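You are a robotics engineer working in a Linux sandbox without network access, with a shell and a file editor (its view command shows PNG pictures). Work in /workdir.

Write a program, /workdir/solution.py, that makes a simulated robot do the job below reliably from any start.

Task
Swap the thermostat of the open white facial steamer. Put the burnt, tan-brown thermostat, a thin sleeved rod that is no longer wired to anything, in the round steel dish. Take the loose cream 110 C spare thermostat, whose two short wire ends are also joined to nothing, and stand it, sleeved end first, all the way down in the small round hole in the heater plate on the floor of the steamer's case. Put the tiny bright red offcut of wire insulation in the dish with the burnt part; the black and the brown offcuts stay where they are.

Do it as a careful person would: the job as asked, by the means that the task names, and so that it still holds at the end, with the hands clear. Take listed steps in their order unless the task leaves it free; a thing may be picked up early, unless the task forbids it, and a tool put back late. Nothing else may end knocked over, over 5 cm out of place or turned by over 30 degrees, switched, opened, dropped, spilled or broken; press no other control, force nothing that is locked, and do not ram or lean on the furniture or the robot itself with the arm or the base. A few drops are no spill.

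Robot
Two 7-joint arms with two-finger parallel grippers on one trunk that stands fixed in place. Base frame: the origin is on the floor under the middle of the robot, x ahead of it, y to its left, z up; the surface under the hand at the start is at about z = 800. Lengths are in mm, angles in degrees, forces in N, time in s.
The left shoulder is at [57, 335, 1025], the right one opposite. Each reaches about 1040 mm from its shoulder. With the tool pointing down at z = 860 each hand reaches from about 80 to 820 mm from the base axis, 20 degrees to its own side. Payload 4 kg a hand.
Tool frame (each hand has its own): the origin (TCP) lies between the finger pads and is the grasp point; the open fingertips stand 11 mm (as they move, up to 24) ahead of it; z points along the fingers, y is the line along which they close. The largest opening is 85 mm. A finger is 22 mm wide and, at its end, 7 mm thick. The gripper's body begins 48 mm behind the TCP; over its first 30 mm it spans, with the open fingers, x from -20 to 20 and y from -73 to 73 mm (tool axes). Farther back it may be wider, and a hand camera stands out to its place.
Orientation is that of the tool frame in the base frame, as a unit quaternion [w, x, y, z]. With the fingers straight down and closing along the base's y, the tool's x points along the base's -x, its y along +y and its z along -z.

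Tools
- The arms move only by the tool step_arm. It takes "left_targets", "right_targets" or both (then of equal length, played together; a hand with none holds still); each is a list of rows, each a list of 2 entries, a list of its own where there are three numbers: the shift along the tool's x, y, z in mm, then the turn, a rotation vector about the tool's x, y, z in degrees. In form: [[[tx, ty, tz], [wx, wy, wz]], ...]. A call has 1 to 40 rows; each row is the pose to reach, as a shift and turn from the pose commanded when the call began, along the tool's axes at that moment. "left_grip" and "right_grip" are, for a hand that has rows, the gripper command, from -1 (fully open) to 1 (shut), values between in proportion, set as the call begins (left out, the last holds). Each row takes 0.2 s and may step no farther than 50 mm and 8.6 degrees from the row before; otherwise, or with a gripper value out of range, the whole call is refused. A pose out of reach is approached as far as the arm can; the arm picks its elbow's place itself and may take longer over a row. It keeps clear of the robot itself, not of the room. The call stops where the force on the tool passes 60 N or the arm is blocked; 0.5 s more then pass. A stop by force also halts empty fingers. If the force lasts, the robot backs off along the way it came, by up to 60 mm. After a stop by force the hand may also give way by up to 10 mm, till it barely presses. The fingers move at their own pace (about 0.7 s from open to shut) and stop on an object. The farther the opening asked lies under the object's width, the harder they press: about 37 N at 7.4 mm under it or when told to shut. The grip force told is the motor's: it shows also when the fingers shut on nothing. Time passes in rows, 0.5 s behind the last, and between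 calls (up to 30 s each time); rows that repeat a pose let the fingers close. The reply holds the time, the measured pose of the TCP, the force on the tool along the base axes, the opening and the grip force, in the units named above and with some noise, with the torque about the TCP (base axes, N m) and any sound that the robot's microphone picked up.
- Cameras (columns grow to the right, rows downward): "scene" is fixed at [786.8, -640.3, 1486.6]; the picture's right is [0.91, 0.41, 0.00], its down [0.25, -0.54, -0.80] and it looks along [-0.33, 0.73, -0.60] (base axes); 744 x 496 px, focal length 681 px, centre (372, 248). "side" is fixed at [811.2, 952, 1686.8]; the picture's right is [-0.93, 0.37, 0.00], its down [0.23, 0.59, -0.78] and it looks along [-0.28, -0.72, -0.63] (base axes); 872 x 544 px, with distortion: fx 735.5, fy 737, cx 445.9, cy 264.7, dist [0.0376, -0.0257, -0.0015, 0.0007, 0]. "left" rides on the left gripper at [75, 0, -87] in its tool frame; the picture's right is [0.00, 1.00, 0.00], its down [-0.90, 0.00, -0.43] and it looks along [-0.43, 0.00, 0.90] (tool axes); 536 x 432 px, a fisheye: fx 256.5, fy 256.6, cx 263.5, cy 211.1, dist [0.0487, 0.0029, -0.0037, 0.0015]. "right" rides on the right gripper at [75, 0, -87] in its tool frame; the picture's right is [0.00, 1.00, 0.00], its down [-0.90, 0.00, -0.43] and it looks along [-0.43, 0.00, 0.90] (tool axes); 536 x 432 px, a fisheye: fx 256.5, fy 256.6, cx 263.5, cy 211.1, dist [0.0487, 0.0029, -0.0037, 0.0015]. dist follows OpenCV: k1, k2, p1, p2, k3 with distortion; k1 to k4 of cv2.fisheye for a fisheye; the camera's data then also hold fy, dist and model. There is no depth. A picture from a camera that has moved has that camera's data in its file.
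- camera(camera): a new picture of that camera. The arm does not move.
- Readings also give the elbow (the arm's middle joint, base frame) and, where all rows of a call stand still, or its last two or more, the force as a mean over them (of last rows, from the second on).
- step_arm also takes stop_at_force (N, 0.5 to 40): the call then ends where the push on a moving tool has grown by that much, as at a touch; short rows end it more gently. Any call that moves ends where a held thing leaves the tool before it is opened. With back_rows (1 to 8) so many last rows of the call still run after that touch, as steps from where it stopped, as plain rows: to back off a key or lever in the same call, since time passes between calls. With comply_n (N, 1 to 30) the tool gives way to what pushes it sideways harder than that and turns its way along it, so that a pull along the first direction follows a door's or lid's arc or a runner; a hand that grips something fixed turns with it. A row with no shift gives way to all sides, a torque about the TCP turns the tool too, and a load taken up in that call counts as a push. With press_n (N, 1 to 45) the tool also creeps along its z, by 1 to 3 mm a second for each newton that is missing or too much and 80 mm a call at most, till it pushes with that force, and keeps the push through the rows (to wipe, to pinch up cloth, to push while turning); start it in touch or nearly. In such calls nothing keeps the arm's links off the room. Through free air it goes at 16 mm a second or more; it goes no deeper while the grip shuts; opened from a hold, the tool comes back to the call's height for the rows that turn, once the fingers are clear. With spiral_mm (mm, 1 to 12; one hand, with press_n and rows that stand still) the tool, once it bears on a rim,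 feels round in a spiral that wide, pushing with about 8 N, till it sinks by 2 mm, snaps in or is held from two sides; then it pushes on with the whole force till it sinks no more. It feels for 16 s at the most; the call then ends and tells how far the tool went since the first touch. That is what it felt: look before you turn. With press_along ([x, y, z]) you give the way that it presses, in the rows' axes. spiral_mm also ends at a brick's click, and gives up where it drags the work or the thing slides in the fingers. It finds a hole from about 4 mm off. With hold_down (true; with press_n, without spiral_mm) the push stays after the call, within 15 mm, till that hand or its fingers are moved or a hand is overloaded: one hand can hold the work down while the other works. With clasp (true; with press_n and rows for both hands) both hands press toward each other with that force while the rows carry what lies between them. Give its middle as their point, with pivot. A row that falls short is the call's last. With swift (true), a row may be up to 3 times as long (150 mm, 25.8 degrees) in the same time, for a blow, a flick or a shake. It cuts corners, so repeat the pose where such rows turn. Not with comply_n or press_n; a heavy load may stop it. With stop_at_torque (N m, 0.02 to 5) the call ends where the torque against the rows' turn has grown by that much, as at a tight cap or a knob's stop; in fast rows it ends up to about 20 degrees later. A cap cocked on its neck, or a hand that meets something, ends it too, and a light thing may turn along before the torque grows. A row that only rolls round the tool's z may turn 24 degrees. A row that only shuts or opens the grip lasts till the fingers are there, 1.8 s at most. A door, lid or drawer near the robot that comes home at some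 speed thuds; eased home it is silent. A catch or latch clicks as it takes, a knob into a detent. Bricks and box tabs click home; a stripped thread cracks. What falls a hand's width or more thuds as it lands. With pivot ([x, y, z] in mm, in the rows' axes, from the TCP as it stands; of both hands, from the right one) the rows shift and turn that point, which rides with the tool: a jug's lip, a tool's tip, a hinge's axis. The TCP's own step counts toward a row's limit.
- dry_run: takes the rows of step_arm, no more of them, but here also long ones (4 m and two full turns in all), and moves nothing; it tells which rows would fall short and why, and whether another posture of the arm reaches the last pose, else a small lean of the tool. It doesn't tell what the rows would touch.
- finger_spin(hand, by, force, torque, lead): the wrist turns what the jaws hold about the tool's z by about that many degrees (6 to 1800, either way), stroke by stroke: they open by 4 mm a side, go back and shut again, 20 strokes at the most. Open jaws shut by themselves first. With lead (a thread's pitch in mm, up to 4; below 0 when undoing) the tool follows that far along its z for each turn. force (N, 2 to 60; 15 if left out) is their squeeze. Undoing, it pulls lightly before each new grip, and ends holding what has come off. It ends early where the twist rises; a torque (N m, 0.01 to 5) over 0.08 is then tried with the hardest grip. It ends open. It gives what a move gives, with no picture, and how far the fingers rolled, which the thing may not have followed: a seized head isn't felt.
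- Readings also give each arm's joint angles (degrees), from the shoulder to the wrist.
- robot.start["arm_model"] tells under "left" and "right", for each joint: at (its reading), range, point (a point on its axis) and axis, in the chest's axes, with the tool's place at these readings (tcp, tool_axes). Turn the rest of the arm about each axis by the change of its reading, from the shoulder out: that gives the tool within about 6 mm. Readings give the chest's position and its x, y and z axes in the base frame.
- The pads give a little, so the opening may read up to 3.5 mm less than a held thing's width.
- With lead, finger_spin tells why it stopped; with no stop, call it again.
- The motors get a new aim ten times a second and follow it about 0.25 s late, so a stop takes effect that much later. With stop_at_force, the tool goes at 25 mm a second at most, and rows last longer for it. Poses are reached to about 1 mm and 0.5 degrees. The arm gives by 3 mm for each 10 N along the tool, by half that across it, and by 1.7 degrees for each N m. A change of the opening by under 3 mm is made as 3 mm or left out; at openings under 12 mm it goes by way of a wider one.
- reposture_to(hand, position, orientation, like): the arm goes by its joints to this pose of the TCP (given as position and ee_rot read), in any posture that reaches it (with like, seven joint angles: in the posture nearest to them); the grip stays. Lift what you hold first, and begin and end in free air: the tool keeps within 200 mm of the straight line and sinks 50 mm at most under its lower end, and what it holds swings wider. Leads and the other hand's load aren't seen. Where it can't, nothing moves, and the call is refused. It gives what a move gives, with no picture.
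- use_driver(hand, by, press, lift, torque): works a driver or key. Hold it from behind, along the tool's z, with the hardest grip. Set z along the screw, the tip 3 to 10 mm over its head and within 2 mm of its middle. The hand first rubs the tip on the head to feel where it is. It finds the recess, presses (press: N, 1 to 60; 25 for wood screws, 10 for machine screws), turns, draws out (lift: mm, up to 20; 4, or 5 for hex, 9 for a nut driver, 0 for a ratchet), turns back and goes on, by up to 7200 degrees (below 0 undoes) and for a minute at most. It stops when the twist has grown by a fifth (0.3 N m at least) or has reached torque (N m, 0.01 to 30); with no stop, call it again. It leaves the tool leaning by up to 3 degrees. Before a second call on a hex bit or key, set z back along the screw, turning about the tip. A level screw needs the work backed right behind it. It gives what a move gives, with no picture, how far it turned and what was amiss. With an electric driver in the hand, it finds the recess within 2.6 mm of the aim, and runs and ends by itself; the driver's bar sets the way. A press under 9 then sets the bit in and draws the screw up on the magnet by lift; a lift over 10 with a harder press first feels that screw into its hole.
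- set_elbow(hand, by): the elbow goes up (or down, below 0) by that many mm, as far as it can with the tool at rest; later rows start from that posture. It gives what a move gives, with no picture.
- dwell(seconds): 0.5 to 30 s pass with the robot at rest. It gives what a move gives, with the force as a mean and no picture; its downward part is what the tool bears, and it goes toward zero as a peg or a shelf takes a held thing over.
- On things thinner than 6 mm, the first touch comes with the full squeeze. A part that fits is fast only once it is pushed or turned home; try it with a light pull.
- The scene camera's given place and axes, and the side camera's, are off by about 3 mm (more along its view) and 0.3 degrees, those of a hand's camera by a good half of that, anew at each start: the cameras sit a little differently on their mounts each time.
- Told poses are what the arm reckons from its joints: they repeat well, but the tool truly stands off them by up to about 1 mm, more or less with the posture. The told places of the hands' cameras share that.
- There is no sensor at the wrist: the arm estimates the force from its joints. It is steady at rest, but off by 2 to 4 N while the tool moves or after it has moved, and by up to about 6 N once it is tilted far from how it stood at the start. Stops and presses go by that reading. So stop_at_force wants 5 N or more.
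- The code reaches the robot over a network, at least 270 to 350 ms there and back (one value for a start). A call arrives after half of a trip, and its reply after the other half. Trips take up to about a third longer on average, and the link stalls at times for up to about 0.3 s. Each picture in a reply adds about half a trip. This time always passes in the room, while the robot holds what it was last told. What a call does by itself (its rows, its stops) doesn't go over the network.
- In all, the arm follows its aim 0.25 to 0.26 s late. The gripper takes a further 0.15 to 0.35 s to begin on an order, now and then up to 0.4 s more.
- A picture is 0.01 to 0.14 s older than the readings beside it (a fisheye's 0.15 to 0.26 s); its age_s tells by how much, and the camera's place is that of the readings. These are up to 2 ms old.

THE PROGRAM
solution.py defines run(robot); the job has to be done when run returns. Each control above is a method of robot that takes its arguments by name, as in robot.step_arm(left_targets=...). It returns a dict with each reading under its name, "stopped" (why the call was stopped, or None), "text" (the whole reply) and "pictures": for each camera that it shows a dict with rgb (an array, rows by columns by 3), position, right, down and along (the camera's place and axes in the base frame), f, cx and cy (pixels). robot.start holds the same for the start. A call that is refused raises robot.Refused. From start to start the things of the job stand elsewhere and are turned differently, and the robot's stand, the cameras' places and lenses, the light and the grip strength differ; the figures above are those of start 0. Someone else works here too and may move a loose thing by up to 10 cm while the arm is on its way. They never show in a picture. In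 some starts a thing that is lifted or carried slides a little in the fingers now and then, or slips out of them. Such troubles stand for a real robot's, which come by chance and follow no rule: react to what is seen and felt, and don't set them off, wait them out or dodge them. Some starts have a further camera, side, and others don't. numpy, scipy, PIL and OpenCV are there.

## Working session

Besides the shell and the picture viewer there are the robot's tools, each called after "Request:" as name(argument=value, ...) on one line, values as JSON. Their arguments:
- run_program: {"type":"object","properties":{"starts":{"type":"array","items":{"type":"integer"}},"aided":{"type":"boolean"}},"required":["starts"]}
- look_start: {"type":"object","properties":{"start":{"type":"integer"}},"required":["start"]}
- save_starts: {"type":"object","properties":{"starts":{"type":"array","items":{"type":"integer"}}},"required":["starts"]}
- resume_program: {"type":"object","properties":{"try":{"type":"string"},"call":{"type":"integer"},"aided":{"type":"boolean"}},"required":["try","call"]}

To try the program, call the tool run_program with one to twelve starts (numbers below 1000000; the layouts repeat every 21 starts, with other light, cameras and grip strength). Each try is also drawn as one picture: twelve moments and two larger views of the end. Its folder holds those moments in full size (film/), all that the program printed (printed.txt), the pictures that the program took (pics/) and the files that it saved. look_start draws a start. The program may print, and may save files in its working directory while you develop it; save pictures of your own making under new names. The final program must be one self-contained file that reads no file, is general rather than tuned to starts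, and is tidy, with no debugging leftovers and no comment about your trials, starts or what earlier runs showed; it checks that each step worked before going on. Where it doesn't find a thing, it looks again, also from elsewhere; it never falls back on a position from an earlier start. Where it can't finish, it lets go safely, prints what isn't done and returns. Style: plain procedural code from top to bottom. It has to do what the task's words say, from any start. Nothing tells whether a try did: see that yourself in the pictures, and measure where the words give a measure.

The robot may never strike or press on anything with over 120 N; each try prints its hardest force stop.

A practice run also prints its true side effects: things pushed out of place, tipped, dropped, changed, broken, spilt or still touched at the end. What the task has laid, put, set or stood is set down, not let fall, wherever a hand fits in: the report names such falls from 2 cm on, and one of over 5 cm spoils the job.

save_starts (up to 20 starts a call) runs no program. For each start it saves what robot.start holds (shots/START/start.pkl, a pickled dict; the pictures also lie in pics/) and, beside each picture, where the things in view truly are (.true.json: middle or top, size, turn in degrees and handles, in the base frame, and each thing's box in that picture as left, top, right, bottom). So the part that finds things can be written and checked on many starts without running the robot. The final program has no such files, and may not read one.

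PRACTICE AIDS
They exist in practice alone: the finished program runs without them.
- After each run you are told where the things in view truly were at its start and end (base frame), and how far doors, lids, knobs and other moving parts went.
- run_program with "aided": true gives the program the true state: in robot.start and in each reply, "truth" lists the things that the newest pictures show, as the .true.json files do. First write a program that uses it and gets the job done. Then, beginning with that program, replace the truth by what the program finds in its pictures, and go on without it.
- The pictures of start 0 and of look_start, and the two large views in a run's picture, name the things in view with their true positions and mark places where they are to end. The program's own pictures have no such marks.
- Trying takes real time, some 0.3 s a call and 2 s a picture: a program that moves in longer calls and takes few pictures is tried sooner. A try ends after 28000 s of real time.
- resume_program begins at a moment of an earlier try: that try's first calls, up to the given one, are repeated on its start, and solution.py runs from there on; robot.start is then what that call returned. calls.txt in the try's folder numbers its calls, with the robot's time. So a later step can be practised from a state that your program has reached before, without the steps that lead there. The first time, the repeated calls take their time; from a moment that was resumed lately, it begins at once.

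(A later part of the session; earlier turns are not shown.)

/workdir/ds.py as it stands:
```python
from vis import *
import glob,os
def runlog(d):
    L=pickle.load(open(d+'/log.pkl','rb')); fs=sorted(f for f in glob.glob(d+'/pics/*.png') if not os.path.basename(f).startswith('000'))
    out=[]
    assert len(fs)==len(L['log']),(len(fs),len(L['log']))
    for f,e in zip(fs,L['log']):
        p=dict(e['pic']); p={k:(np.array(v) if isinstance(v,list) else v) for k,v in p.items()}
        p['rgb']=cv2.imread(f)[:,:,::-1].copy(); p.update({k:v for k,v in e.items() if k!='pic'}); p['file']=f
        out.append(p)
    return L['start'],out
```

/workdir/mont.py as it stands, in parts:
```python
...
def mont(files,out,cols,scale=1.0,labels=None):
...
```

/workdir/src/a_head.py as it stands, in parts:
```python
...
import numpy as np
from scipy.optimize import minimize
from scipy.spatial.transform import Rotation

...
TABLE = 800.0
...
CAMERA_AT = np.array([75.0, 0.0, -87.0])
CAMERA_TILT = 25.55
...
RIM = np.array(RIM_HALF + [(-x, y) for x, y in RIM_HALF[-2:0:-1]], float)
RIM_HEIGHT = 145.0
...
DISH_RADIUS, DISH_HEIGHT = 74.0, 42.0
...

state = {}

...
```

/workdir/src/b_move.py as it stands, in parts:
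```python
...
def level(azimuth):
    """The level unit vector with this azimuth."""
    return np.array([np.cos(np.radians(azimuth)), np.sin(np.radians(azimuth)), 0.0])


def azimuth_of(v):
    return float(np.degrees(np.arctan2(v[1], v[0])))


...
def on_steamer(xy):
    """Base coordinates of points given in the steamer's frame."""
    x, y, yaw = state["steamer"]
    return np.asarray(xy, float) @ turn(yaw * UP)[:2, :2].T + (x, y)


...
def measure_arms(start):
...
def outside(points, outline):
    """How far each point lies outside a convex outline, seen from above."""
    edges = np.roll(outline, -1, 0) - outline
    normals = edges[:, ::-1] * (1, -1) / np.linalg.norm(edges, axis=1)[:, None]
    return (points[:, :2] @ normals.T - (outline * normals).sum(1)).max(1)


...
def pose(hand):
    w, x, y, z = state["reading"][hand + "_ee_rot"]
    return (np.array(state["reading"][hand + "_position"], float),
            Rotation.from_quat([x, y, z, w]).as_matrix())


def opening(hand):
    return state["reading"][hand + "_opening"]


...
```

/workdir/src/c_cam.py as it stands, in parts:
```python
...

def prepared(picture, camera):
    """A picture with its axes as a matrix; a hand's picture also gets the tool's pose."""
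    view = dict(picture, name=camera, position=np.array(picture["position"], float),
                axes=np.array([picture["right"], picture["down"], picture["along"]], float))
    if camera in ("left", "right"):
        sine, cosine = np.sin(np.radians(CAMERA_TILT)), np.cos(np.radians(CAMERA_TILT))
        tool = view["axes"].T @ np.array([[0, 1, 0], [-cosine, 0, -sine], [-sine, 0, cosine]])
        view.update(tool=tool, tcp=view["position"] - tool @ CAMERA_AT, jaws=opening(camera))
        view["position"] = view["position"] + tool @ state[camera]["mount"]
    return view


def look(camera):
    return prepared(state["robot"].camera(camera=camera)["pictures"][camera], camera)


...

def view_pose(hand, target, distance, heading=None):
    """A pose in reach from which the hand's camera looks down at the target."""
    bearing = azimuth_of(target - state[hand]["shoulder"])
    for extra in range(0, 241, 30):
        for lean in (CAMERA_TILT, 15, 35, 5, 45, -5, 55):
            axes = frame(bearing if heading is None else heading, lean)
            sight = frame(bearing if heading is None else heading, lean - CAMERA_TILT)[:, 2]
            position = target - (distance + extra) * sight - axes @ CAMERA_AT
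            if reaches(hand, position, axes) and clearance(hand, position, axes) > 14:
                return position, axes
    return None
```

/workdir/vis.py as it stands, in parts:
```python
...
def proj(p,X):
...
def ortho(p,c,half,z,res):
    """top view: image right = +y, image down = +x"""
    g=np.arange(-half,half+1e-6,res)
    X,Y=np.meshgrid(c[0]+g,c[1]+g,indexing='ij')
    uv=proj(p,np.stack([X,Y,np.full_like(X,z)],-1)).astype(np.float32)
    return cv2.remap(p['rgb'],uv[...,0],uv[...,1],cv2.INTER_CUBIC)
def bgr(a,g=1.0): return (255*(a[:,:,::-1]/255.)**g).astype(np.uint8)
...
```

View /workdir/v/a.png

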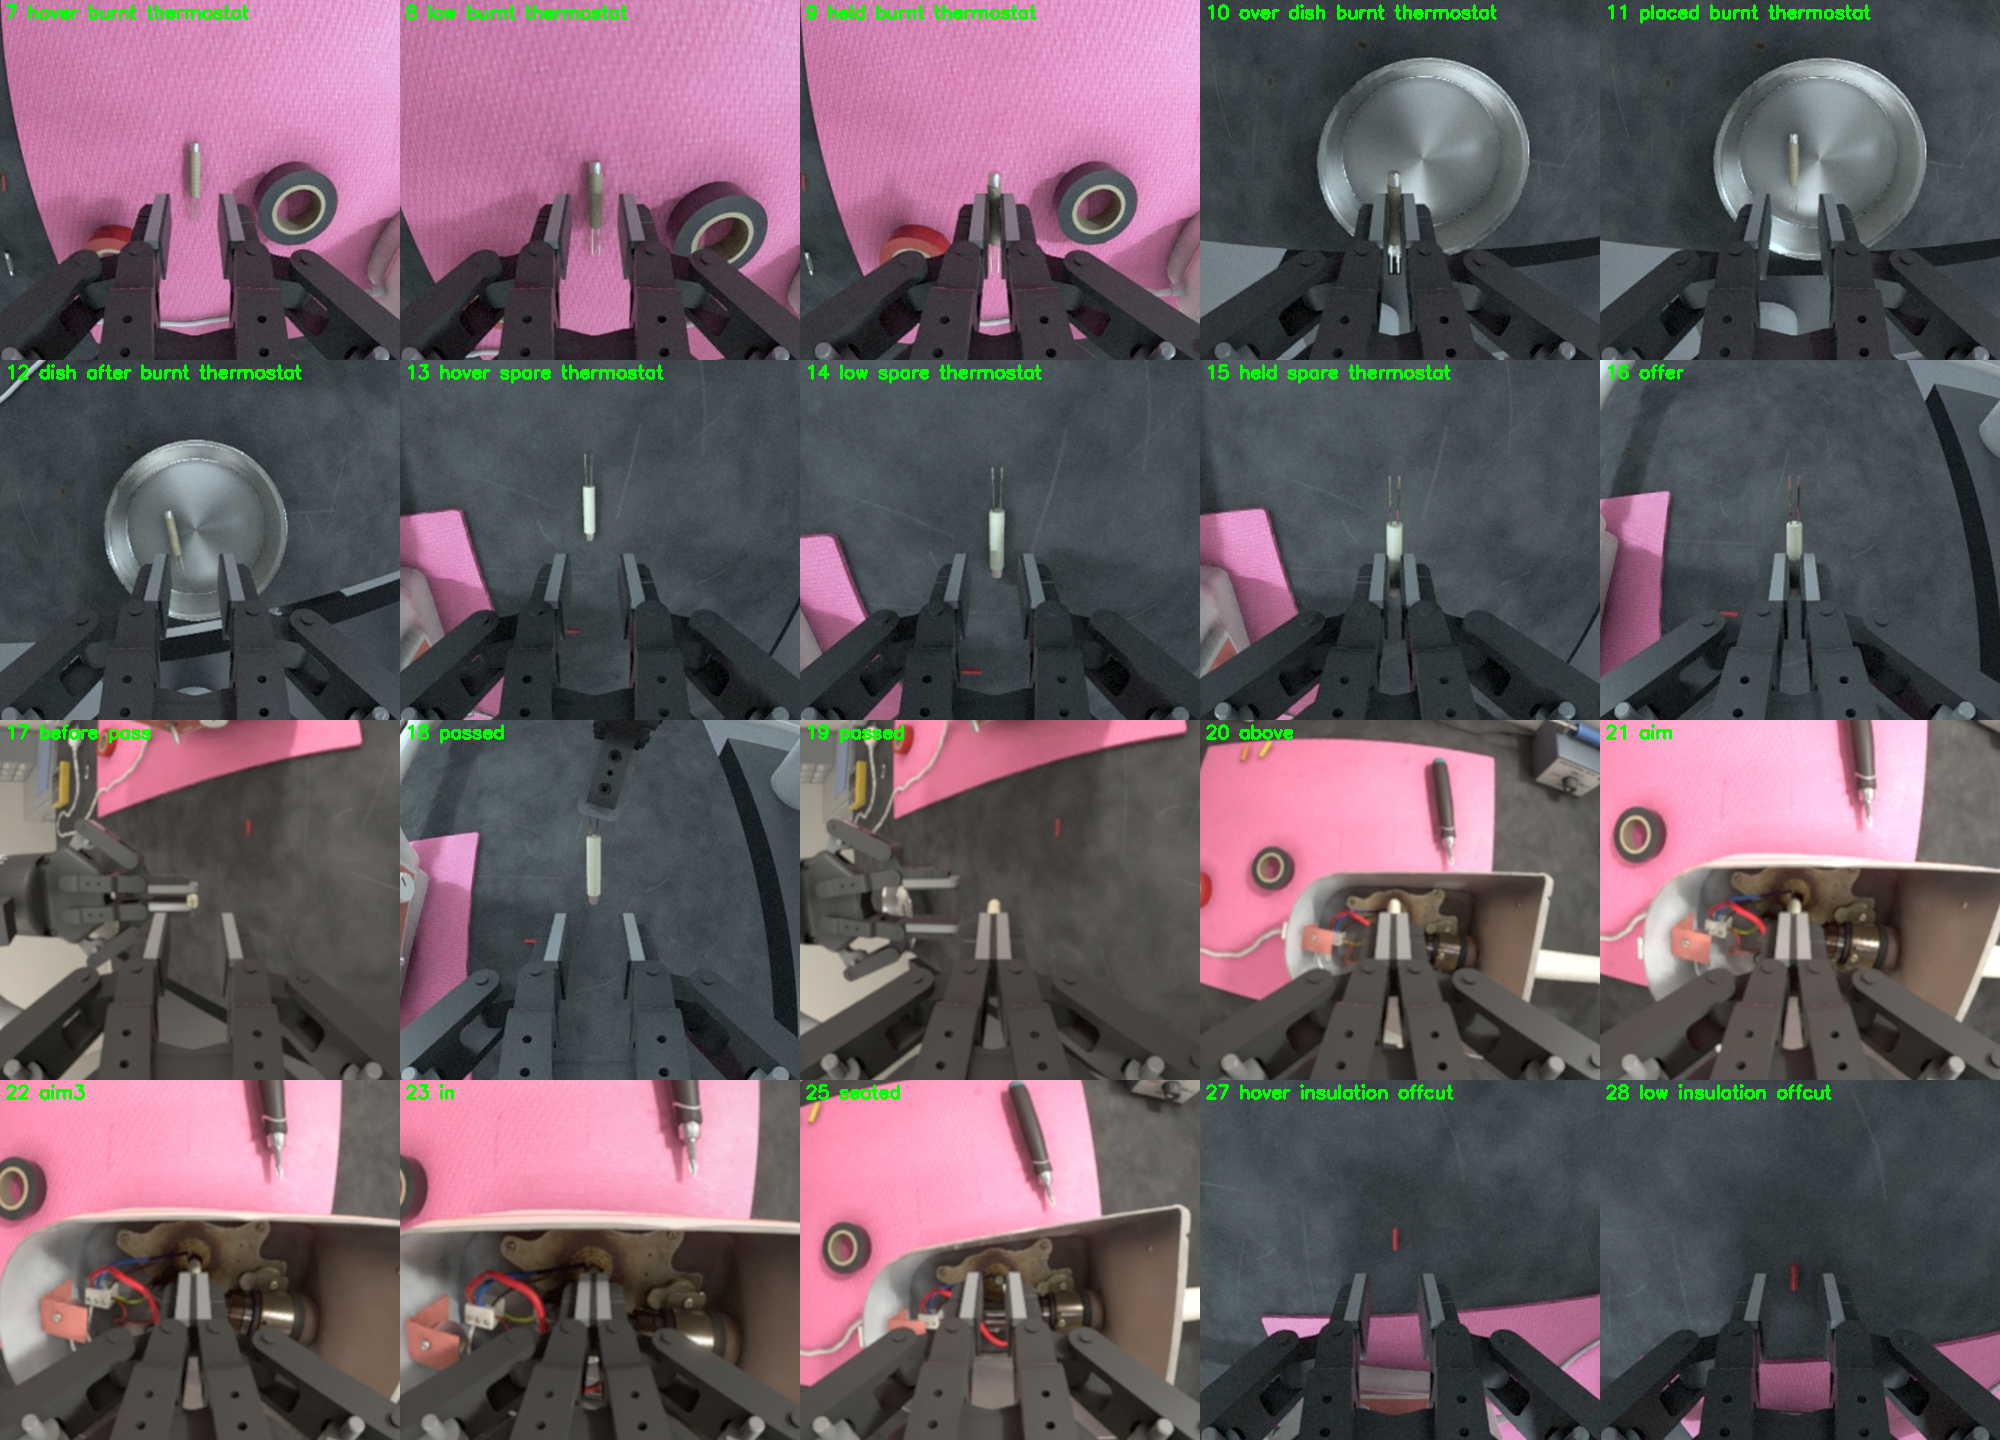

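```bash
cd /workdir && python3 -c "
from ds import *
ims=[];lab=[]
for s in (1,3,5):
  st,L=runlog(f'runs/010_start{s}')
  k=L[5]['known']['heat knob']['centre']; h=np.array([k[0]+128,k[1]+34])
  for i,p in enumerate(L):
    if p['tag'] in ('hole','above','aim','aim3') or (p['tag']=='seated' and i==25):
        im=bgr(ortho(p,h,35,852,0.25),0.5)[::-1,::-1].copy(); 
        for a in range(0,360,45): cv2.circle(im,(int(140+20*np.cos(np.radians(a))),int(140+20*np.sin(np.radians(a)))),1,(0,255,0),-1)
        ims.append(im); lab.append(f'{s} {p[\"tag\"]}')
mont(ims,'v/a.png',7,1.0,lab)
"
```

```text
(no output)
```

View /workdir/v/a.png

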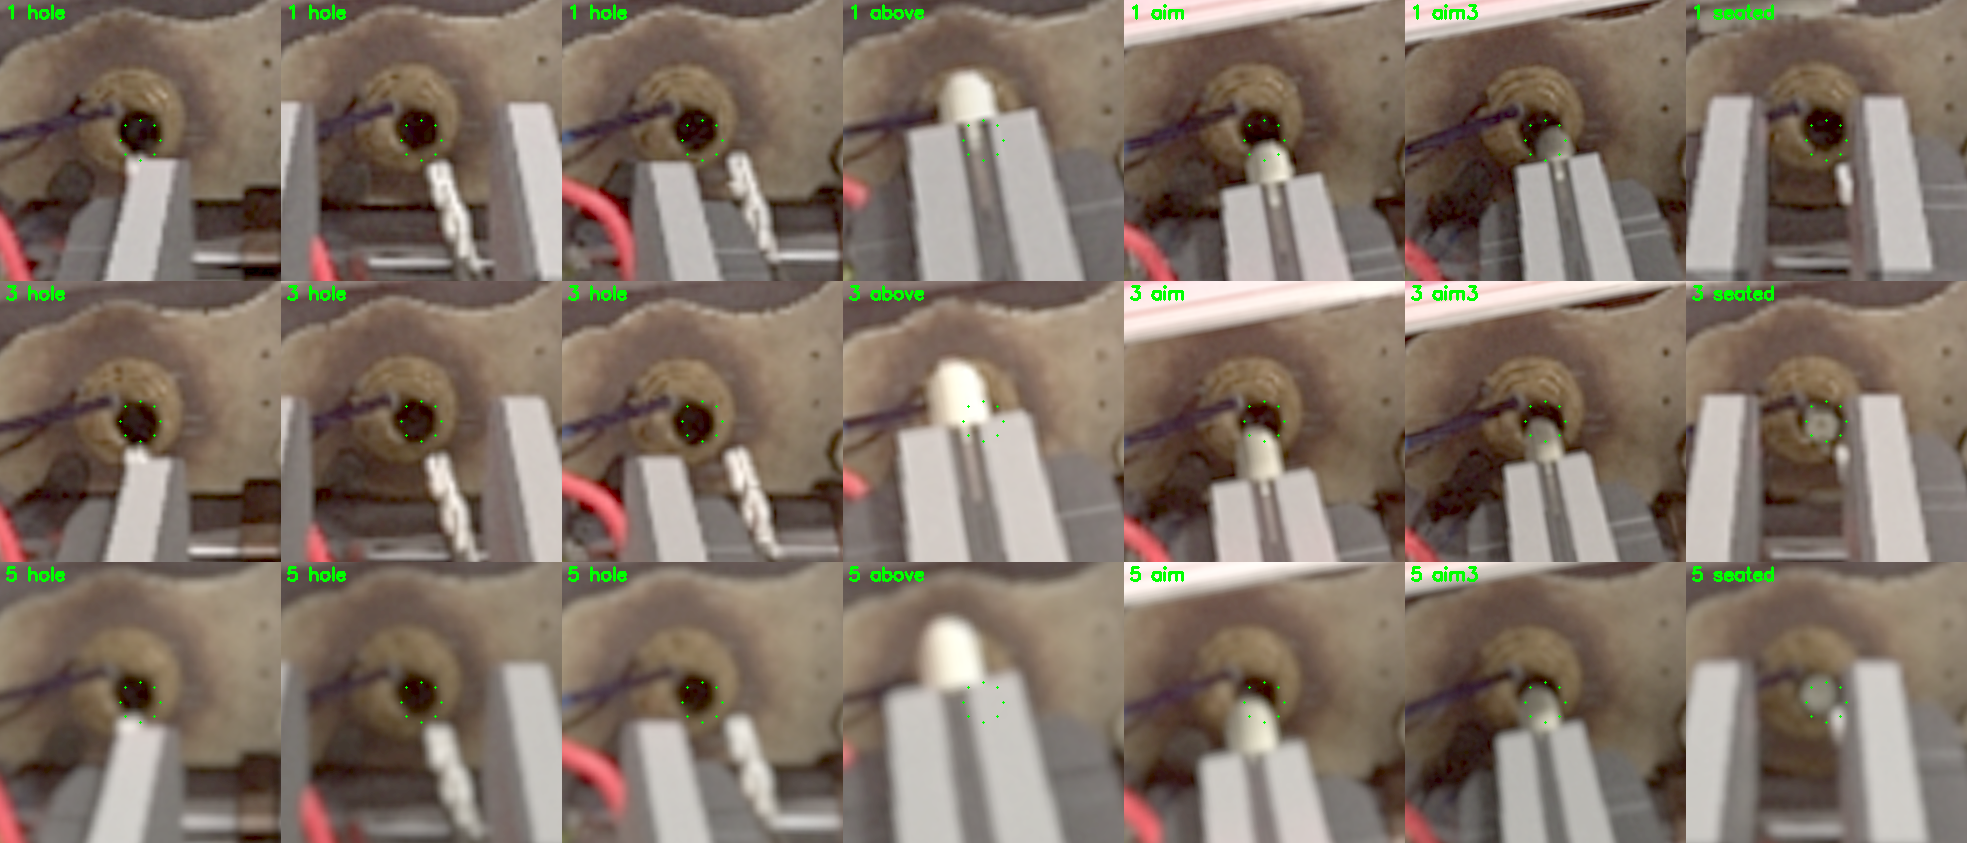

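```bash
cd /workdir
python3 -c "
from ds import *
def wb(p):
    a=p['rgb'].reshape(-1,3).astype(float); m=(a.max(1)<120)&(a.min(1)>20); return np.median(a[m]/a[m][:,1:2],0)
for s in (1,3,5):
  st,L=runlog(f'runs/010_start{s}')
  print('start',s)
  for c in ('left','right'): print(c,[tuple(wb(p)[[0,2]].round(2).tolist()) for p in L if p['camera']==c][::3])
  W={c:wb([p for p in L if p['camera']==c][0]) for c in ('left','right')}
  k=L[5]['known']['heat knob']['centre']; o=np.array([k[0]-595,k[1]+74,0])
  for name,P,d,ln in (('spare',(480,-174,804),(0,1,0),12),('burnt',(776,220,809),(1,0,0),12),('red',(500,-50,802),(1,0,0),4),('brown',(762,390,802),(1,-.3,0),4)):
    for p in L[:29]:
      if p['tag'] in('survey','decoy','near') or (p['tag'][:3] in('hov','low') and (name in p['tag'] or (name=='red' and 'offcut' in p['tag']))):
        best=None;d=np.array(d,float)
        uv=proj(p,P+o)
        if not(30<uv[0]<506 and 10<uv[1]<290): continue
        im=cv2.GaussianBlur(p['rgb'].astype(np.float32),(0,0),0.5)/W[p['camera']].astype(np.float32)
        for dx in np.arange(-5,5.1,.5):
          for dy in np.arange(-5,5.1,.5):
            uv=proj(p,P+o+[dx,dy,0]+np.linspace(-ln,ln,9)[:,None]*d).astype(np.float32)
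            c=cv2.remap(im,uv[None,:,0],uv[None,:,1],cv2.INTER_LINEAR)[0].mean(0)
            sc={'spare':c[1],'burnt':c[1]-c[2]}.get(name,c[0]-c[2])
            if best is None or sc>best[0]: best=(sc,c,dx,dy)
        uv=proj(p,P+o+np.array([-d[1],d[0],0])*np.array([-12,-10,10,12])[:,None]).astype(np.float32); bg=cv2.remap(im,uv[None,:,0],uv[None,:,1],cv2.INTER_LINEAR)[0].mean(0)
        c=best[1]
        print(f'  {name:6}{p[\"tag\"][:6]:7}{p[\"camera\"]:6}dist {np.linalg.norm(p[\"position\"]-P-o):4.0f}',c.round(),bg.round(),'rg %.2f gb %.2f'%(np.log(c[0]/c[1]),np.log(c[1]/c[2])),best[2:])
" | sed 's/np.float64//g'
```

```text
start 1
left [(1.06, 0.96), (1.3, 1.0), (1.06, 0.96), (1.04, 0.97), (1.04, 0.97), (1.05, 0.96), (1.05, 0.97)]
right [(1.06, 0.96), (1.09, 0.96), (1.07, 0.96), (1.1, 0.96), (1.08, 0.96)]
  spare survey left  dist  596 [196. 202. 182.] [53. 53. 52.] rg -0.03 gb 0.10 ((3.0), (-0.5))
  spare survey right dist  419 [228. 232. 208.] [60. 60. 57.] rg -0.02 gb 0.11 ((4.5), (2.0))
  spare near   right dist  266 [137. 138. 124.] [41. 40. 40.] rg -0.00 gb 0.11 ((3.5), (-5.0))
  spare hover  left  dist  181 [209. 214. 189.] [50. 52. 52.] rg -0.02 gb 0.13 ((0.5), (-2.0))
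  spare low sp left  dist  140 [196. 200. 174.] [47. 48. 48.] rg -0.02 gb 0.14 ((-0.5), (-3.0))
  burnt survey left  dist  427 [140. 121. 103.] [198.  99. 139.] rg 0.14 gb 0.16 ((1.5), (-0.5))
  burnt survey right dist  584 [172. 138. 125.] [189.  94. 126.] rg 0.22 gb 0.10 ((3.0), (-2.5))
  burnt decoy  left  dist  256 [120. 103.  84.] [161.  80. 110.] rg 0.16 gb 0.20 ((4.0), (-1.0))
  burnt hover  left  dist  184 [153. 140. 114.] [183.  87. 124.] rg 0.09 gb 0.20 ((2.0), (-3.0))
  burnt low bu left  dist  148 [111.  99.  80.] [135.  68.  92.] rg 0.12 gb 0.21 ((4.5), (-3.5))
  red   survey left  dist  512 [92. 42. 44.] [39. 39. 39.] rg 0.78 gb -0.04 ((3.0), (0.0))
  red   survey right dist  435 [103.  49.  51.] [42. 41. 41.] rg 0.74 gb -0.04 ((4.0), (-2.0))
  red   near   right dist  265 [111.  38.  40.] [35. 35. 35.] rg 1.08 gb -0.05 ((0.0), (0.0))
  red   hover  left  dist  188 [126.  39.  41.] [36. 36. 36.] rg 1.18 gb -0.06 ((2.0), (1.0))
  red   low in left  dist  145 [86. 20. 21.] [24. 23. 23.] rg 1.44 gb -0.05 ((-3.5), (1.0))
  brown survey left  dist  449 [83. 48. 46.] [43. 43. 42.] rg 0.54 gb 0.04 ((3.0), (-1.5))
  brown decoy  left  dist  199 [97. 48. 46.] [40. 40. 39.] rg 0.70 gb 0.05 ((3.0), (-2.0))
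start 3
left [(1.07, 0.93), (1.31, 0.97), (1.07, 0.92), (1.05, 0.93), (1.05, 0.94), (1.05, 0.93), (1.05, 0.93), (1.06, 0.93)]
right [(1.1, 0.93), (1.12, 0.93), (1.1, 0.93), (1.13, 0.93), (1.11, 0.93)]
  spare survey left  dist  631 [199. 204. 186.] [56. 56. 55.] rg -0.02 gb 0.10 ((1.0), (-3.0))
  spare near   right dist  266 [232. 243. 218.] [54. 53. 54.] rg -0.05 gb 0.11 ((0.5), (0.5))
  spare hover  left  dist  180 [228. 232. 205.] [56. 58. 58.] rg -0.02 gb 0.13 ((0.5), (-1.5))
  spare low sp left  dist  139 [176. 178. 156.] [42. 43. 43.] rg -0.01 gb 0.13 ((0.0), (-2.0))
  burnt survey left  dist  433 [151. 129. 111.] [197.  98. 137.] rg 0.15 gb 0.15 ((4.5), (0.0))
  burnt survey right dist  550 [194. 163. 145.] [223. 117. 155.] rg 0.18 gb 0.11 ((2.5), (3.0))
  burnt decoy  left  dist  255 [149. 129. 107.] [197.  99. 136.] rg 0.15 gb 0.19 ((0.5), (-2.0))
  burnt hover  left  dist  184 [155. 141. 115.] [185.  90. 127.] rg 0.09 gb 0.21 ((1.5), (-2.0))
  burnt low bu left  dist  146 [103.  91.  74.] [142.  68.  95.] rg 0.12 gb 0.21 ((3.0), (-1.0))
  red   survey left  dist  542 [90. 44. 47.] [40. 39. 39.] rg 0.71 gb -0.05 ((2.5), (0.5))
  red   survey right dist  422 [121.  53.  55.] [44. 43. 44.] rg 0.83 gb -0.03 ((0.5), (2.5))
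  red   near   right dist  265 [137.  49.  52.] [42. 42. 42.] rg 1.03 gb -0.05 ((-2.5), (1.0))
  red   hover  left  dist  187 [128.  38.  41.] [35. 35. 36.] rg 1.21 gb -0.07 ((-1.5), (0.0))
  red   low in left  dist  145 [116.  25.  28.] [29. 29. 29.] rg 1.52 gb -0.08 ((-2.5), (0.0))
  brown survey left  dist  436 [77. 47. 45.] [43. 41. 40.] rg 0.49 gb 0.04 ((4.5), (0.5))
  brown decoy  left  dist  198 [116.  58.  55.] [47. 47. 46.] rg 0.69 gb 0.05 ((5.0), (-1.5))
start 5
left [(0.87, 1.07), (1.12, 1.14), (0.87, 1.07), (0.85, 1.08), (0.86, 1.08), (0.85, 1.08), (0.85, 1.08), (0.86, 1.08)]
right [(1.04, 0.94), (1.06, 0.94), (1.04, 0.94), (1.08, 0.94), (1.05, 0.94)]
  spare survey left  dist  596 [250. 241. 209.] [68. 71. 68.] rg 0.04 gb 0.14 ((3.0), (-1.0))
  spare near   right dist  267 [148. 146. 132.] [59. 58. 58.] rg 0.01 gb 0.10 ((2.5), (-5.0))
  spare hover  left  dist  182 [242. 238. 206.] [58. 59. 59.] rg 0.02 gb 0.15 ((3.0), (1.5))
  spare low sp left  dist  140 [202. 198. 169.] [49. 50. 50.] rg 0.02 gb 0.16 ((2.0), (-3.0))
  burnt survey left  dist  426 [198. 169. 141.] [233. 112. 152.] rg 0.16 gb 0.18 ((5.0), (2.0))
  burnt survey right dist  585 [201. 154. 142.] [226. 126. 155.] rg 0.27 gb 0.08 ((5.0), (4.0))
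  burnt decoy  left  dist  256 [153. 129. 105.] [211. 103. 138.] rg 0.17 gb 0.21 ((4.0), (-3.0))
  burnt hover  left  dist  184 [177. 156. 124.] [194.  89. 124.] rg 0.13 gb 0.23 ((4.5), (-0.5))
  burnt low bu left  dist  147 [112.  96.  76.] [132.  61.  83.] rg 0.16 gb 0.23 ((5.0), (-0.5))
  red   survey left  dist  512 [119.  52.  54.] [49. 49. 49.] rg 0.83 gb -0.05 ((2.5), (-0.5))
  red   survey right dist  435 [114.  48.  49.] [49. 47. 47.] rg 0.87 gb -0.04 ((2.5), (3.5))
  red   near   right dist  266 [134.  47.  48.] [46. 46. 45.] rg 1.06 gb -0.04 ((3.5), (3.0))
  red   hover  left  dist  188 [149.  43.  46.] [36. 37. 38.] rg 1.23 gb -0.05 ((-2.5), (-0.5))
  red   low in left  dist  145 [99. 28. 30.] [24. 26. 26.] rg 1.26 gb -0.05 ((3.0), (-0.5))
  brown survey left  dist  449 [97. 57. 54.] [53. 50. 48.] rg 0.53 gb 0.06 ((5.0), (5.0))
  brown decoy  left  dist  199 [120.  58.  54.] [47. 45. 44.] rg 0.72 gb 0.08 ((5.0), (1.0))
```

```bash
cd /workdir && python3 - <<'EOF'
s=open('src/c_cam.py').read()
a=s.index('def prepared'); b=s.index('def look(')
s=s[:a]+'''def prepared(picture, hand):
    """A hand camera's picture, white-balanced on its dark grey parts, with the tool's pose."""
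    rgb = np.asarray(picture["rgb"], np.float32)
    if "white" not in state[hand]:
        grey = rgb[(rgb.max(2) < 120) & (rgb.min(2) > 20)]
        state[hand]["white"] = np.median(grey / grey[:, 1:2], axis=0)
    axes = np.array([picture["right"], picture["down"], picture["along"]], float)
    sine, cosine = np.sin(np.radians(CAMERA_TILT)), np.cos(np.radians(CAMERA_TILT))
    tool = axes.T @ np.array([[0, 1, 0], [-cosine, 0, -sine], [-sine, 0, cosine]])
    position = np.array(picture["position"], float)
    return dict(picture, rgb=rgb / state[hand]["white"], axes=axes, position=position,
                tool=tool, tcp=position - tool @ CAMERA_AT, jaws=opening(hand))


def look(hand):
    return prepared(state["robot"].camera(camera=hand)["pictures"][hand], hand)


def project(view, points):
    """The pixels of points in a fisheye picture."""
    x, y, z = np.moveaxis((points - view["position"]) @ view["axes"].T, -1, 0)
    radius = np.hypot(x, y) + 1e-9
    angle = np.arctan2(radius, z)
    scale = angle * np.polyval([*view["dist"][::-1], 1], np.minimum(angle, 1.4) ** 2) / radius
    return view["cx"] + view["f"] * x * scale, view["cy"] + view["fy"] * y * scale


def colours(view, points):
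    """The picture's colours at a grid of points."""
    u, v = project(view, points)
    return np.maximum(cv2.remap(view["rgb"], u.astype(np.float32), v.astype(np.float32),
                                cv2.INTER_CUBIC, borderMode=cv2.BORDER_REPLICATE), 0)


def in_sight(view, points):
    """Which points lie in the picture and are not hidden by the camera's own hand."""
    u, v = project(view, points)
    height, width = view["rgb"].shape[:2]
    inside = ((u > 3) & (u < width - 4) & (v > 3) & (v < height - 4)
              & (np.hypot(u - view["cx"], v - view["cy"]) < 1.08 * view["f"]))
    sight = (points - view["position"]) @ view["tool"]
    at_fingers = (12 - CAMERA_AT[0]) / np.minimum(sight[..., 0], -1e-6)
    aside = np.abs(sight[..., 1]) * at_fingers
    ahead = CAMERA_AT[2] + sight[..., 2] * at_fingers
    beyond = ahead > 26 - 0.8 * np.maximum(aside - view["jaws"] / 2 - 18, 0)
    between = (aside < 0.33 * view["jaws"]) & (ahead > -22)
    return inside & (beyond | between)


def grid(centre, first, second, halves, grain):
    """Points on a plane; rows run along `first` and columns along `second`."""
    rows, columns = (grain * np.arange(-int(h / grain), int(h / grain) + 1) for h in halves)
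    return centre + rows[:, None, None] * first + columns[None, :, None] * second


def level_grid(centre, height, half, grain):
    return grid(np.array([*centre[:2], TABLE + height]), level(0), level(90), (half, half), grain)


'''+s[s.index('def view_pose'):]
open('src/c_cam.py','w').write(s)
h=open('src/a_head.py').read()
h=h.replace('from scipy.optimize import minimize\n','from scipy.ndimage import map_coordinates\nfrom scipy.optimize import minimize\nfrom scipy.signal import fftconvolve\n')
h=h.replace('state = {}','''# The loose things. `tint` weighs the logarithms of red, green and blue so that the thing stands
# out by one of the `levels`; `warm` and `yellow` bound its log(red / blue) and log(green / blue).
BURNT = dict(name="burnt thermostat", length=34, width=7, tint=(0, 1, -1),
             levels=(0.06, 0.1, 0.17, 0.27), warm=(0.235, 0.6), yellow=(0.1, 0.36))
SPARE = dict(name="spare thermostat", length=34, width=7, tint=(0, 1, 0),
             levels=(0.3, 0.5, 0.7, 0.95), warm=(0.04, 0.235), yellow=(0.06, 0.22))
OFFCUT = dict(name="red offcut", length=16, width=3, tint=(1, 0, -1),
              levels=(0.2, 0.32, 0.5, 0.7), warm=(0.88, 3.0), yellow=(-0.3, 0.02))

state = {}''')
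open('src/a_head.py','w').write(h)
EOF
cat > src/d_find.py <<'EOF'

# ---------------------------------------------------------------- finding things

def edge_field(views, points, faint):
    """Edge directions on a grid, as doubled angles, averaged over the views that show it."""
    total, count = np.zeros(points.shape[:2], complex), np.zeros(points.shape[:2])
    for view in views:
        shade = cv2.GaussianBlur(np.log(colours(view, points) + 12), (0, 0), 0.8)
        slope = np.gradient(shade, axis=0) + 1j * np.gradient(shade, axis=1)
        seen = in_sight(view, points)
        total += seen * (slope ** 2).mean(2) / ((np.abs(slope) ** 2).mean(2) + faint ** 2)
        count += seen
    return total / np.maximum(count, 1)


def outline_marks(outline):
    """Evenly spaced points of an outline, as complex numbers, and its directions there."""
    corners = np.append(outline, outline[:1], 0) @ (1, 1j)
    run = np.append(0, np.cumsum(np.abs(np.diff(corners))))
    marks = np.interp(np.linspace(0, run[-1], 240, endpoint=False), run, corners)
    tangents = np.roll(marks, -1) - np.roll(marks, 1)
    return marks, tangents / np.abs(tangents)


def fit_outline(views, outline, height, centre, half, yaws):
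    """Where a level outline fits the edges best: (x, y, yaw) and the share that fits."""
    marks, tangents = outline_marks(outline)
    size = np.abs(marks).max()
    points = level_grid(centre, height, half + size, 4.0)
    field, best = edge_field(views, points, 0.06), (-1, None)
    reach = int(size / 4) + 2
    for yaw in yaws:
        spin = np.exp(1j * np.radians(yaw))
        cells = np.round(-marks * spin / 4) + reach * (1 + 1j)
        pattern = np.zeros((2 * reach + 1, 2 * reach + 1), complex)
        np.add.at(pattern, (cells.real.astype(int), cells.imag.astype(int)),
                  -np.conj(tangents * spin) ** 2)
        fit = fftconvolve(field, pattern, "same").real
        peak = np.unravel_index(fit.argmax(), fit.shape)
        if fit[peak] > best[0]:
            best = fit[peak], np.array([*points[peak][:2], yaw])
    points = level_grid(best[1], height, size + 20, 2.0)
    field, corner = edge_field(views, points, 0.05), points[0, 0, :2] @ (1, 1j)

    def misfit(place):
        spin = np.exp(1j * np.radians(place[2]))
        cells = (marks * spin + place[0] + 1j * place[1] - corner) / 2
        found = map_coordinates(field, [cells.real, cells.imag], order=1)
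        return np.mean((found * np.conj(tangents * spin) ** 2).real)

    result = minimize(misfit, best[1], method="Nelder-Mead", options=dict(
        initial_simplex=best[1] + np.vstack([np.zeros(3), 3 * np.eye(3)]), xatol=0.05))
    return result.x, -result.fun


def find_steamer(views, centre, half, yaws):
    place, share = fit_outline(views, RIM, RIM_HEIGHT, centre, half, yaws)
    return place, share


def find_dish(views, centre, half):
    rim = np.array([DISH_RADIUS * level(a)[:2] for a in range(0, 360, 6)])
    place, share = fit_outline(views, rim, DISH_HEIGHT, centre, half, [0])
    return place[:2], share


def behind_steamer(view, point):
    """Whether the line of sight to a point meets the steamer."""
    shares = np.linspace(0, RIM_HEIGHT, 8) / (view["position"][2] - TABLE)
    sight = point + shares[:, None] * (view["position"] - point)
    return outside(sight, on_steamer(RIM)).min() < 0


def find_things(view, kind, centre, half, rest=0.0, near=True):
    """Bars of the kind's size and colour that lie at height `rest`, the likeliest first.

    Each is (middle, direction). From afar colours run into the ground, so the bounds are wider.
    """
    grain = 0.5 if near else 1.0
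    points = level_grid(centre, rest + kind["width"] / 2, half, grain)
    image, seen = colours(view, points), in_sight(view, points)
    shade = cv2.GaussianBlur(np.log(image + 10) @ np.float32(kind["tint"]), (0, 0), 0.7 / grain)
    span = int((kind["width"] + 9) / grain) | 1
    relief = cv2.morphologyEx(shade, cv2.MORPH_TOPHAT, np.ones((span, span), np.uint8))
    slack, found = (0.0 if near else 0.4), []
    for threshold in kind["levels"]:
        _, labels, boxes, _ = cv2.connectedComponentsWithStats(np.uint8((relief > threshold) & seen))
        fill = boxes[:, 4] * grain ** 2 / (kind["length"] * kind["width"])
        for label in np.flatnonzero((fill > 0.35) & (fill < 3.5)):
            left, top, width, height = boxes[label, :4]
            box = np.s_[top:top + height, left:left + width]
            part = labels[box] == label
            spots, weights = points[box][part], relief[box][part]
            spread, directions = np.linalg.eigh(np.cov(spots[:, :2].T))
            thickness, length = np.sqrt(12 * np.abs(spread))
            red, green, blue = image[box][part][weights >= np.quantile(weights, 0.6)].mean(0) + 1
            warm, yellow = np.log(red / blue), np.log(green / blue)
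            if (abs(length - kind["length"]) < 5 + 8 * slack
                    and kind["width"] * 0.5 < thickness < kind["width"] + 3.5 + 6 * slack
                    and fill[label] * kind["length"] * kind["width"] > 0.8 * length * thickness
                    and weights.max() > 1.25 * threshold
                    and kind["warm"][0] * (1 - slack) < warm < kind["warm"][1] * (1 + slack)
                    and kind["yellow"][0] - 0.1 * slack < yellow < kind["yellow"][1]
                    and not behind_steamer(view, spots.mean(0))):
                merit = weights.max() / (1 + abs(threshold / weights.max() - 0.55))
                found.append((merit, spots.mean(0), np.array([*directions[:, 1], 0]),length,thickness,warm,yellow,threshold,weights.max()))
    found.sort(key=lambda thing: -thing[0])
    return [thing[1:] for index, thing in enumerate(found)
            if all(np.linalg.norm(thing[1] - better[1]) > 12 for better in found[:index])]
EOF
cat > off.py <<'EOF'
from ds import *
import types,time
S=types.ModuleType('S'); exec(''.join(open(f'src/{f}.py').read() for f in('a_head','b_move','c_cam','d_find')),S.__dict__)
def reset(st):
    S.state.clear(); S.state.update(reading=st,left={'load':[]},right={'load':[]}); S.measure_arms(st)
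    return [S.prepared(st['pictures'][h],h) for h in('left','right')]
def view(p):
    S.state['reading']=p['reading']; return S.prepared(p,p['camera'])
np.set_printoptions(precision=1,suppress=True,linewidth=200)
EOF
python3 -c "
from off import *
for s in (1,3,5):
  st,L=runlog(f'runs/010_start{s}'); V0=reset(st); V=[view(p) for p in L[:2]]
  K=L[5]['known']; k=K['heat knob']['centre']; o=np.array([k[0]-595,k[1]+74,0]); print('start',s,o,S.state['left']['white'],S.state['right']['white'])
  t=time.time(); pl,sh=S.find_steamer(V,(600,0),450,range(0,360,4)); print(' steamer',pl-o-[695,-57,0],round(sh,2),time.time()-t); S.state['steamer']=pl
  pl,sh=S.find_dish(V0+V,(550,0),550); print(' dish',pl-K['steel parts dish']['centre'][:2],round(sh,2))
  for kind,P in ((S.BURNT,(773,220)),(S.SPARE,(480,-174)),(S.OFFCUT,(500,-50))):
    for i,v in enumerate(V0+V):
      t=time.time(); F=S.find_things(v,kind,v['position'],450,near=False)
      print('  ',kind['name'],i,'%.1fs'%(time.time()-t),[(str(f[0][:2]-o[:2]-P),round(S.azimuth_of(f[1])),*[round(float(x),2) for x in f[2:]]) for f in F])
"

```

```text
start 1 [0. 0. 0.] [1.1 1.  1. ] [1.1 1.  1. ]
 steamer [ 0.3 -3.7  0.3] 0.82 0.7332336902618408
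 dish [ 2.3 -1.6] 0.9
   burnt thermostat 0 0.2s []
   burnt thermostat 1 0.1s []
   burnt thermostat 2 0.1s [('[ 7.3 -1.2]', 179, 37.38, 7.12, 0.32, 0.16, 0.27, 0.49)]
   burnt thermostat 3 0.1s [('[8.3 3.2]', -177, 37.82, 10.57, 0.32, 0.1, 0.17, 0.35), ('[ -4.6 -41.2]', 169, 31.14, 11.57, 0.29, 0.18, 0.1, 0.23), ('[  83.4 -603.5]', 46, 27.54, 5.83, 0.63, 0.29, 0.06, 0.21)]
   spare thermostat 0 0.1s []
   spare thermostat 1 0.1s [('[2.8 2.4]', 90, 37.05, 5.9, 0.03, 0.05, 0.95, 1.29)]
   spare thermostat 2 0.1s []
   spare thermostat 3 0.1s [('[3.6 1.3]', 90, 37.18, 8.52, 0.09, 0.11, 0.7, 1.37), ('[ 218.2 -254. ]', 127, 27.7, 10.76, 0.05, 0.04, 0.5, 0.82), ('[303.5 398. ]', 180, 33.08, 3.77, 0.29, 0.1, 0.3, 0.4)]
   red offcut 0 0.1s [('[0.7 0.4]', 178, 15.19, 7.34, 0.78, -0.03, 0.32, 0.67)]
   red offcut 1 0.2s [('[ 2.1 -0.5]', 180, 17.78, 8.04, 0.8, -0.04, 0.32, 0.72)]
   red offcut 2 0.1s []
   red offcut 3 0.2s []
start 3 [  0. -50.   0.] [1.1 1.  0.9] [1.1 1.  0.9]
 steamer [-1.  -0.2 -0. ] 0.82 0.42241549491882324
 dish [1.2 0.7] 0.75
   burnt thermostat 0 0.2s []
   burnt thermostat 1 0.1s [('[-296.1 -392.9]', 90, 33.81, 4.59, 0.18, 0.15, 0.1, 0.15)]
   burnt thermostat 2 0.1s [('[ 9.1 -1.3]', -180, 36.59, 7.99, 0.34, 0.16, 0.27, 0.5), ('[-105.8  406. ]', 87, 30.29, 11.42, 0.44, 0.25, 0.1, 0.32), ('[-93.2 273.2]', -177, 35.21, 4.57, 0.18, 0.14, 0.06, 0.13), ('[-198.1  478.2]', 132, 27.33, 3.63, 0.15, 0.12, 0.06, 0.11)]
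   burnt thermostat 3 0.1s [('[7.8 7.7]', -178, 38.75, 10.66, 0.3, 0.12, 0.17, 0.39)]
   spare thermostat 0 0.1s []
   spare thermostat 1 0.1s []
   spare thermostat 2 0.1s [('[567.5 920.8]', 177, 30.97, 5.55, 0.03, 0.03, 0.3, 1.13)]
   spare thermostat 3 0.1s [('[ 211.9 -261.1]', 123, 26.12, 9.83, 0.05, 0.03, 0.5, 0.86), ('[303.6 402.2]', 179, 32.12, 4.35, 0.26, 0.11, 0.3, 0.48)]
   red offcut 0 0.1s [('[-0.8  2.4]', 179, 13.75, 7.78, 0.76, -0.03, 0.32, 0.57)]
   red offcut 1 0.1s [('[ 2.5 -0.4]', -179, 17.78, 7.31, 0.68, -0.03, 0.32, 0.59)]
   red offcut 2 0.1s []
   red offcut 3 0.1s [('[-0.1  2.5]', 0, 17.11, 7.33, 0.81, -0.03, 0.32, 0.69), ('[459.9   2.2]', 0, 7.95, 2.76, 0.59, -0.18, 0.2, 0.33)]
start 5 [0. 0. 0.] [0.9 1.  1.1] [1.  1.  0.9]
 steamer [3.2 4.  0. ] 0.8 0.4408910274505615
 dish [-2.8 -1.7] 0.76
   burnt thermostat 0 0.2s [('[-66.   48.7]', 168, 27.04, 12.6, 0.7, 0.17, 0.17, 0.3), ('[-296.3 -401.5]', 91, 35.73, 6.34, 0.16, 0.14, 0.1, 0.14)]
   burnt thermostat 1 0.1s [('[-297.7 -396.4]', 93, 38.96, 4.35, 0.16, 0.14, 0.06, 0.1)]
   burnt thermostat 2 0.1s [('[12.7  1.9]', 179, 36.57, 7.62, 0.36, 0.19, 0.27, 0.5), ('[-104.   414.9]', 91, 29.45, 10.09, 0.47, 0.25, 0.1, 0.25)]
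   burnt thermostat 3 0.1s [('[12.2 10.1]', -179, 37.31, 8.73, 0.34, 0.08, 0.17, 0.27)]
   spare thermostat 0 0.1s [('[-0.3 -3.5]', 90, 42.05, 7.9, 0.14, 0.11, 0.7, 1.32), ('[-57.6 477. ]', 115, 34.89, 9.44, 0.12, 0.06, 0.3, 0.57)]
   spare thermostat 1 0.1s [('[0.6 0.6]', 90, 34.58, 6.74, 0.03, 0.06, 0.95, 1.19)]
   spare thermostat 2 0.1s [('[194.1 597.9]', 168, 35.87, 5.78, 0.1, 0.05, 0.5, 1.45), ('[262.8 814.9]', 90, 31.06, 7.19, 0.1, 0.06, 0.7, 1.11), ('[370.8 594.5]', 107, 35.95, 7.62, 0.09, 0.04, 0.3, 1.24), ('[368.4  -6.5]', 100, 39.16, 4.93, 0.11, 0.03, 0.3, 0.77), ('[307.6 394.2]', -180, 35.57, 3.61, 0.32, 0.12, 0.3, 0.5)]
   spare thermostat 3 0.1s [('[1.4 4.5]', 91, 38.87, 8.7, 0.07, 0.09, 0.7, 1.27)]
   red offcut 0 0.1s [('[-0.6 -4. ]', 177, 17.17, 7.65, 0.83, -0.02, 0.32, 0.65)]
   red offcut 1 0.1s [('[1.1 0.4]', 178, 17.78, 7.68, 0.78, -0.02, 0.32, 0.65)]
   red offcut 2 0.1s []
   red offcut 3 0.1s []
```

```bash
cd /workdir && python3 - <<'EOF'
s=open('src/d_find.py').read()
a=s.index('def find_things')
s=s[:a]+'''def find_things(view, kind, centre, half, rest=0.0):
    """Bars of the kind's size and colour that lie at about the height `rest`.

    Each is (doubt, middle, direction), the least doubtful first. Far from the camera a thin
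    thing blurs into the ground, so the bounds widen with the distance.
    """
    grain = 0.5 if half < 150 else 1.0
    points = level_grid(centre, rest + kind["width"] / 2, half, grain)
    image, seen = colours(view, points), in_sight(view, points)
    shade = cv2.GaussianBlur(np.log(image + 10) @ np.float32(kind["tint"]), (0, 0), 0.7 / grain)
    span = int((kind["width"] + 9) / grain) | 1
    relief = cv2.morphologyEx(shade, cv2.MORPH_TOPHAT, np.ones((span, span), np.uint8))
    inner = cv2.erode(np.uint8(seen), np.ones((3, 3), np.uint8), borderValue=0) > 0
    found = []
    for threshold in kind["levels"]:
        _, labels, boxes, _ = cv2.connectedComponentsWithStats(np.uint8((relief > threshold) & seen))
        areas, usual = boxes[:, 4] * grain ** 2, kind["length"] * kind["width"]
        for label in np.flatnonzero((areas > 0.4 * usual) & (areas < 2 * usual + 130)):
            left, top, width, height = boxes[label, :4]
            box = np.s_[top:top + height, left:left + width]
            part = labels[box] == label
            spots, weights = points[box][part], relief[box][part]
            middle = spots.mean(0)
            spread, directions = np.linalg.eigh(np.cov(spots[:, :2].T))
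            thickness, length = np.sqrt(12 * np.abs(spread))
            red, green, blue = image[box][part][weights >= np.quantile(weights, 0.6)].mean(0) + 1
            warm, yellow = np.log(red / blue), np.log(green / blue)
            slack = np.clip((np.linalg.norm(middle - view["position"]) - 210) / 600, 0, 0.45)
            if (inner[box][part].all() and abs(length - kind["length"]) < 6 + 6 * slack
                    and kind["width"] * 0.55 < thickness < kind["width"] + 4 + 6 * slack
                    and areas[label] > 0.8 * length * thickness
                    and 0.35 < threshold / weights.max() < 0.8
                    and kind["warm"][0] * (1 - slack) < warm < kind["warm"][1] * (1 + slack)
                    and kind["yellow"][0] - 0.1 * slack < yellow < kind["yellow"][1]
                    and not behind_steamer(view, middle)):
                doubt = (abs(length - kind["length"]) / 12 + slack
                         + abs(yellow - np.mean(kind["yellow"])) / np.ptp(kind["yellow"])
                         - min(weights.max() / kind["levels"][-1], 1.3))
                found.append((doubt, middle, np.array([*directions[:, 1], 0]),length,thickness,warm,yellow,threshold,weights.max()))
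    return distinct(found)


def distinct(things):
    """The least doubtful of the things at each place, in order."""
    things = sorted(things, key=lambda thing: thing[0])
    return [thing for index, thing in enumerate(things)
            if all(np.linalg.norm(thing[1] - better[1]) > 18 for better in things[:index])]
'''
open('src/d_find.py','w').write(s)
h=open('src/a_head.py').read()
h=h.replace('length=34, width=7, tint=(0, 1, -1)','length=37, width=7, tint=(0, 1, -1)').replace('length=34, width=7, tint=(0, 1, 0)','length=37, width=7, tint=(0, 1, 0)').replace('yellow=(-0.3, 0.02)','yellow=(-0.16, 0.02)')
open('src/a_head.py','w').write(h)
EOF
cat > t3.py <<'EOF'
from off import *
import sys
fmt=lambda F,P:[(round(f[0],2),str(f[1][:2]-P),round(S.azimuth_of(f[2]))%180,*[round(float(x),2) for x in f[3:]]) for f in F]
for s in (1,3,5):
  st,L=runlog(f'runs/010_start{s}'); V0=reset(st); V=[view(p) for p in L[:2]]
  K=L[5]['known']; k=K['heat knob']['centre']; o=np.array([k[0]-595,k[1]+74,0]); print('start',s)
  S.state['steamer']=o+[695,-57,0]
  for kind,P,nm in ((S.BURNT,(773,220),'burnt'),(S.SPARE,(480,-174),'spare'),(S.OFFCUT,(500,-50),'offcut')):
    F=S.distinct([f for v in V0+V for f in S.find_things(v,kind,v['position'],450)])
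    print(' ',nm,str([f[:2] for f in fmt(F,o[:2]+P)]).replace('np.float64',''))
    for p in L:
      if nm in p['tag'] and p['tag'][:3] in('hov','pla','dis') or p['tag']=='decoy':
        v=view(p); dish='pla' in p['tag'] or 'dis' in p['tag']
        F=S.find_things(v,kind,K['steel parts dish']['centre'] if dish else v['position'],120,rest=14.5 if dish else 0)
        if F or p['tag']!='decoy': print('     ',p['tag'][:6],str(fmt(F,np.array(K['steel parts dish']['centre'][:2]) if dish else o[:2]+P)).replace('np.float64',''))
EOF
python3 t3.py
```

```text
start 1
  burnt [((-0.62), '[ 7.3 -1.2]')]
      hover  [((-1.1), '[ 2.9 -1.9]', 0, 39.28, 7.64, 0.35, 0.23, 0.27, 0.56)]
      placed [((-0.41), '[-1.  17.6]', 0, 32.97, 7.86, 0.33, 0.23, 0.1, 0.21)]
      dish a []
  spare [((-0.73), '[3.6 1.3]')]
      hover  [((-1.2), '[-0.9  1.4]', 90, 36.51, 7.73, 0.11, 0.13, 0.7, 1.48)]
  offcut [((-0.29), '[ 2.1 -0.5]')]
      hover  [((-1.21), '[0.3 1. ]', 0, 15.98, 3.53, 1.11, -0.05, 0.7, 0.99)]
      placed [((-1.11), '[  1.5 -22.5]', 0, 15.69, 3.39, 1.05, -0.04, 0.5, 0.91)]
      dish a [((-0.79), '[  1.3 -22.3]', 1, 15.08, 4.68, 0.95, -0.01, 0.32, 0.86)]
start 3
  burnt [((-0.61), '[ 9.1 -1.3]'), ((0.41), '[-93.2 273.2]'), ((0.44), '[-296.1 -392.9]')]
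      hover  [((-1.01), '[ 3.1 -0.5]', 0, 40.04, 7.64, 0.34, 0.22, 0.27, 0.56)]
      placed [((-0.41), '[-2.4 19.4]', 0, 32.92, 7.94, 0.34, 0.23, 0.1, 0.21)]
      dish a []
  spare [((0.57), '[303.6 402.2]'), ((0.82), '[ 211.9 -260.2]')]
      hover  [((-1.2), '[-0.4  2.2]', 90, 36.89, 7.61, 0.11, 0.12, 0.7, 1.52)]
  offcut [((-0.3), '[-0.1  2.5]'), ((1.24), '[459.9   2.2]')]
      hover  [((-1.29), '[0.4 0.5]', 0, 15.92, 3.85, 1.19, -0.07, 0.7, 1.08)]
      hover  [((-1.25), '[0.1 0.5]', 0, 16.56, 3.87, 1.17, -0.07, 0.7, 1.08)]
      hover  [((-1.26), '[0.3 0.3]', 1, 16.22, 3.86, 1.21, -0.07, 0.7, 1.09)]
start 5
  burnt [((-0.72), '[12.7  1.9]'), ((0.24), '[-104.   414.9]'), ((0.39), '[-296.3 -401.5]')]
      hover  [((-0.94), '[4.5 1.1]', 0, 41.01, 7.68, 0.39, 0.24, 0.27, 0.56)]
      placed [((-0.52), '[ 0.2 21.7]', 0, 34.42, 7.71, 0.38, 0.25, 0.1, 0.21)]
      dish a []
  spare [((-0.49), '[1.5 4.1]'), ((0.26), '[262.8 814.9]'), ((0.44), '[-57.6 477. ]')]
      hover  [((-1.14), '[1.9 2.1]', 90, 38.11, 7.79, 0.17, 0.15, 0.7, 1.52)]
  offcut [((-0.19), '[1.1 0.4]')]
      hover  [((-1.12), '[-0.4 -0.4]', 0, 16.46, 4.09, 1.18, -0.04, 0.7, 1.12)]
      hover  [((-1.23), '[-1.7 43. ]', 3, 16.25, 4.03, 1.26, -0.06, 0.7, 1.17)]
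      placed [((-1.27), '[  3.2 -19.3]', 0, 15.94, 3.81, 1.18, -0.06, 0.5, 0.97)]
      dish a [((-0.94), '[  2.3 -19.7]', 1, 15.28, 3.85, 1.12, -0.02, 0.5, 1.01)]
```

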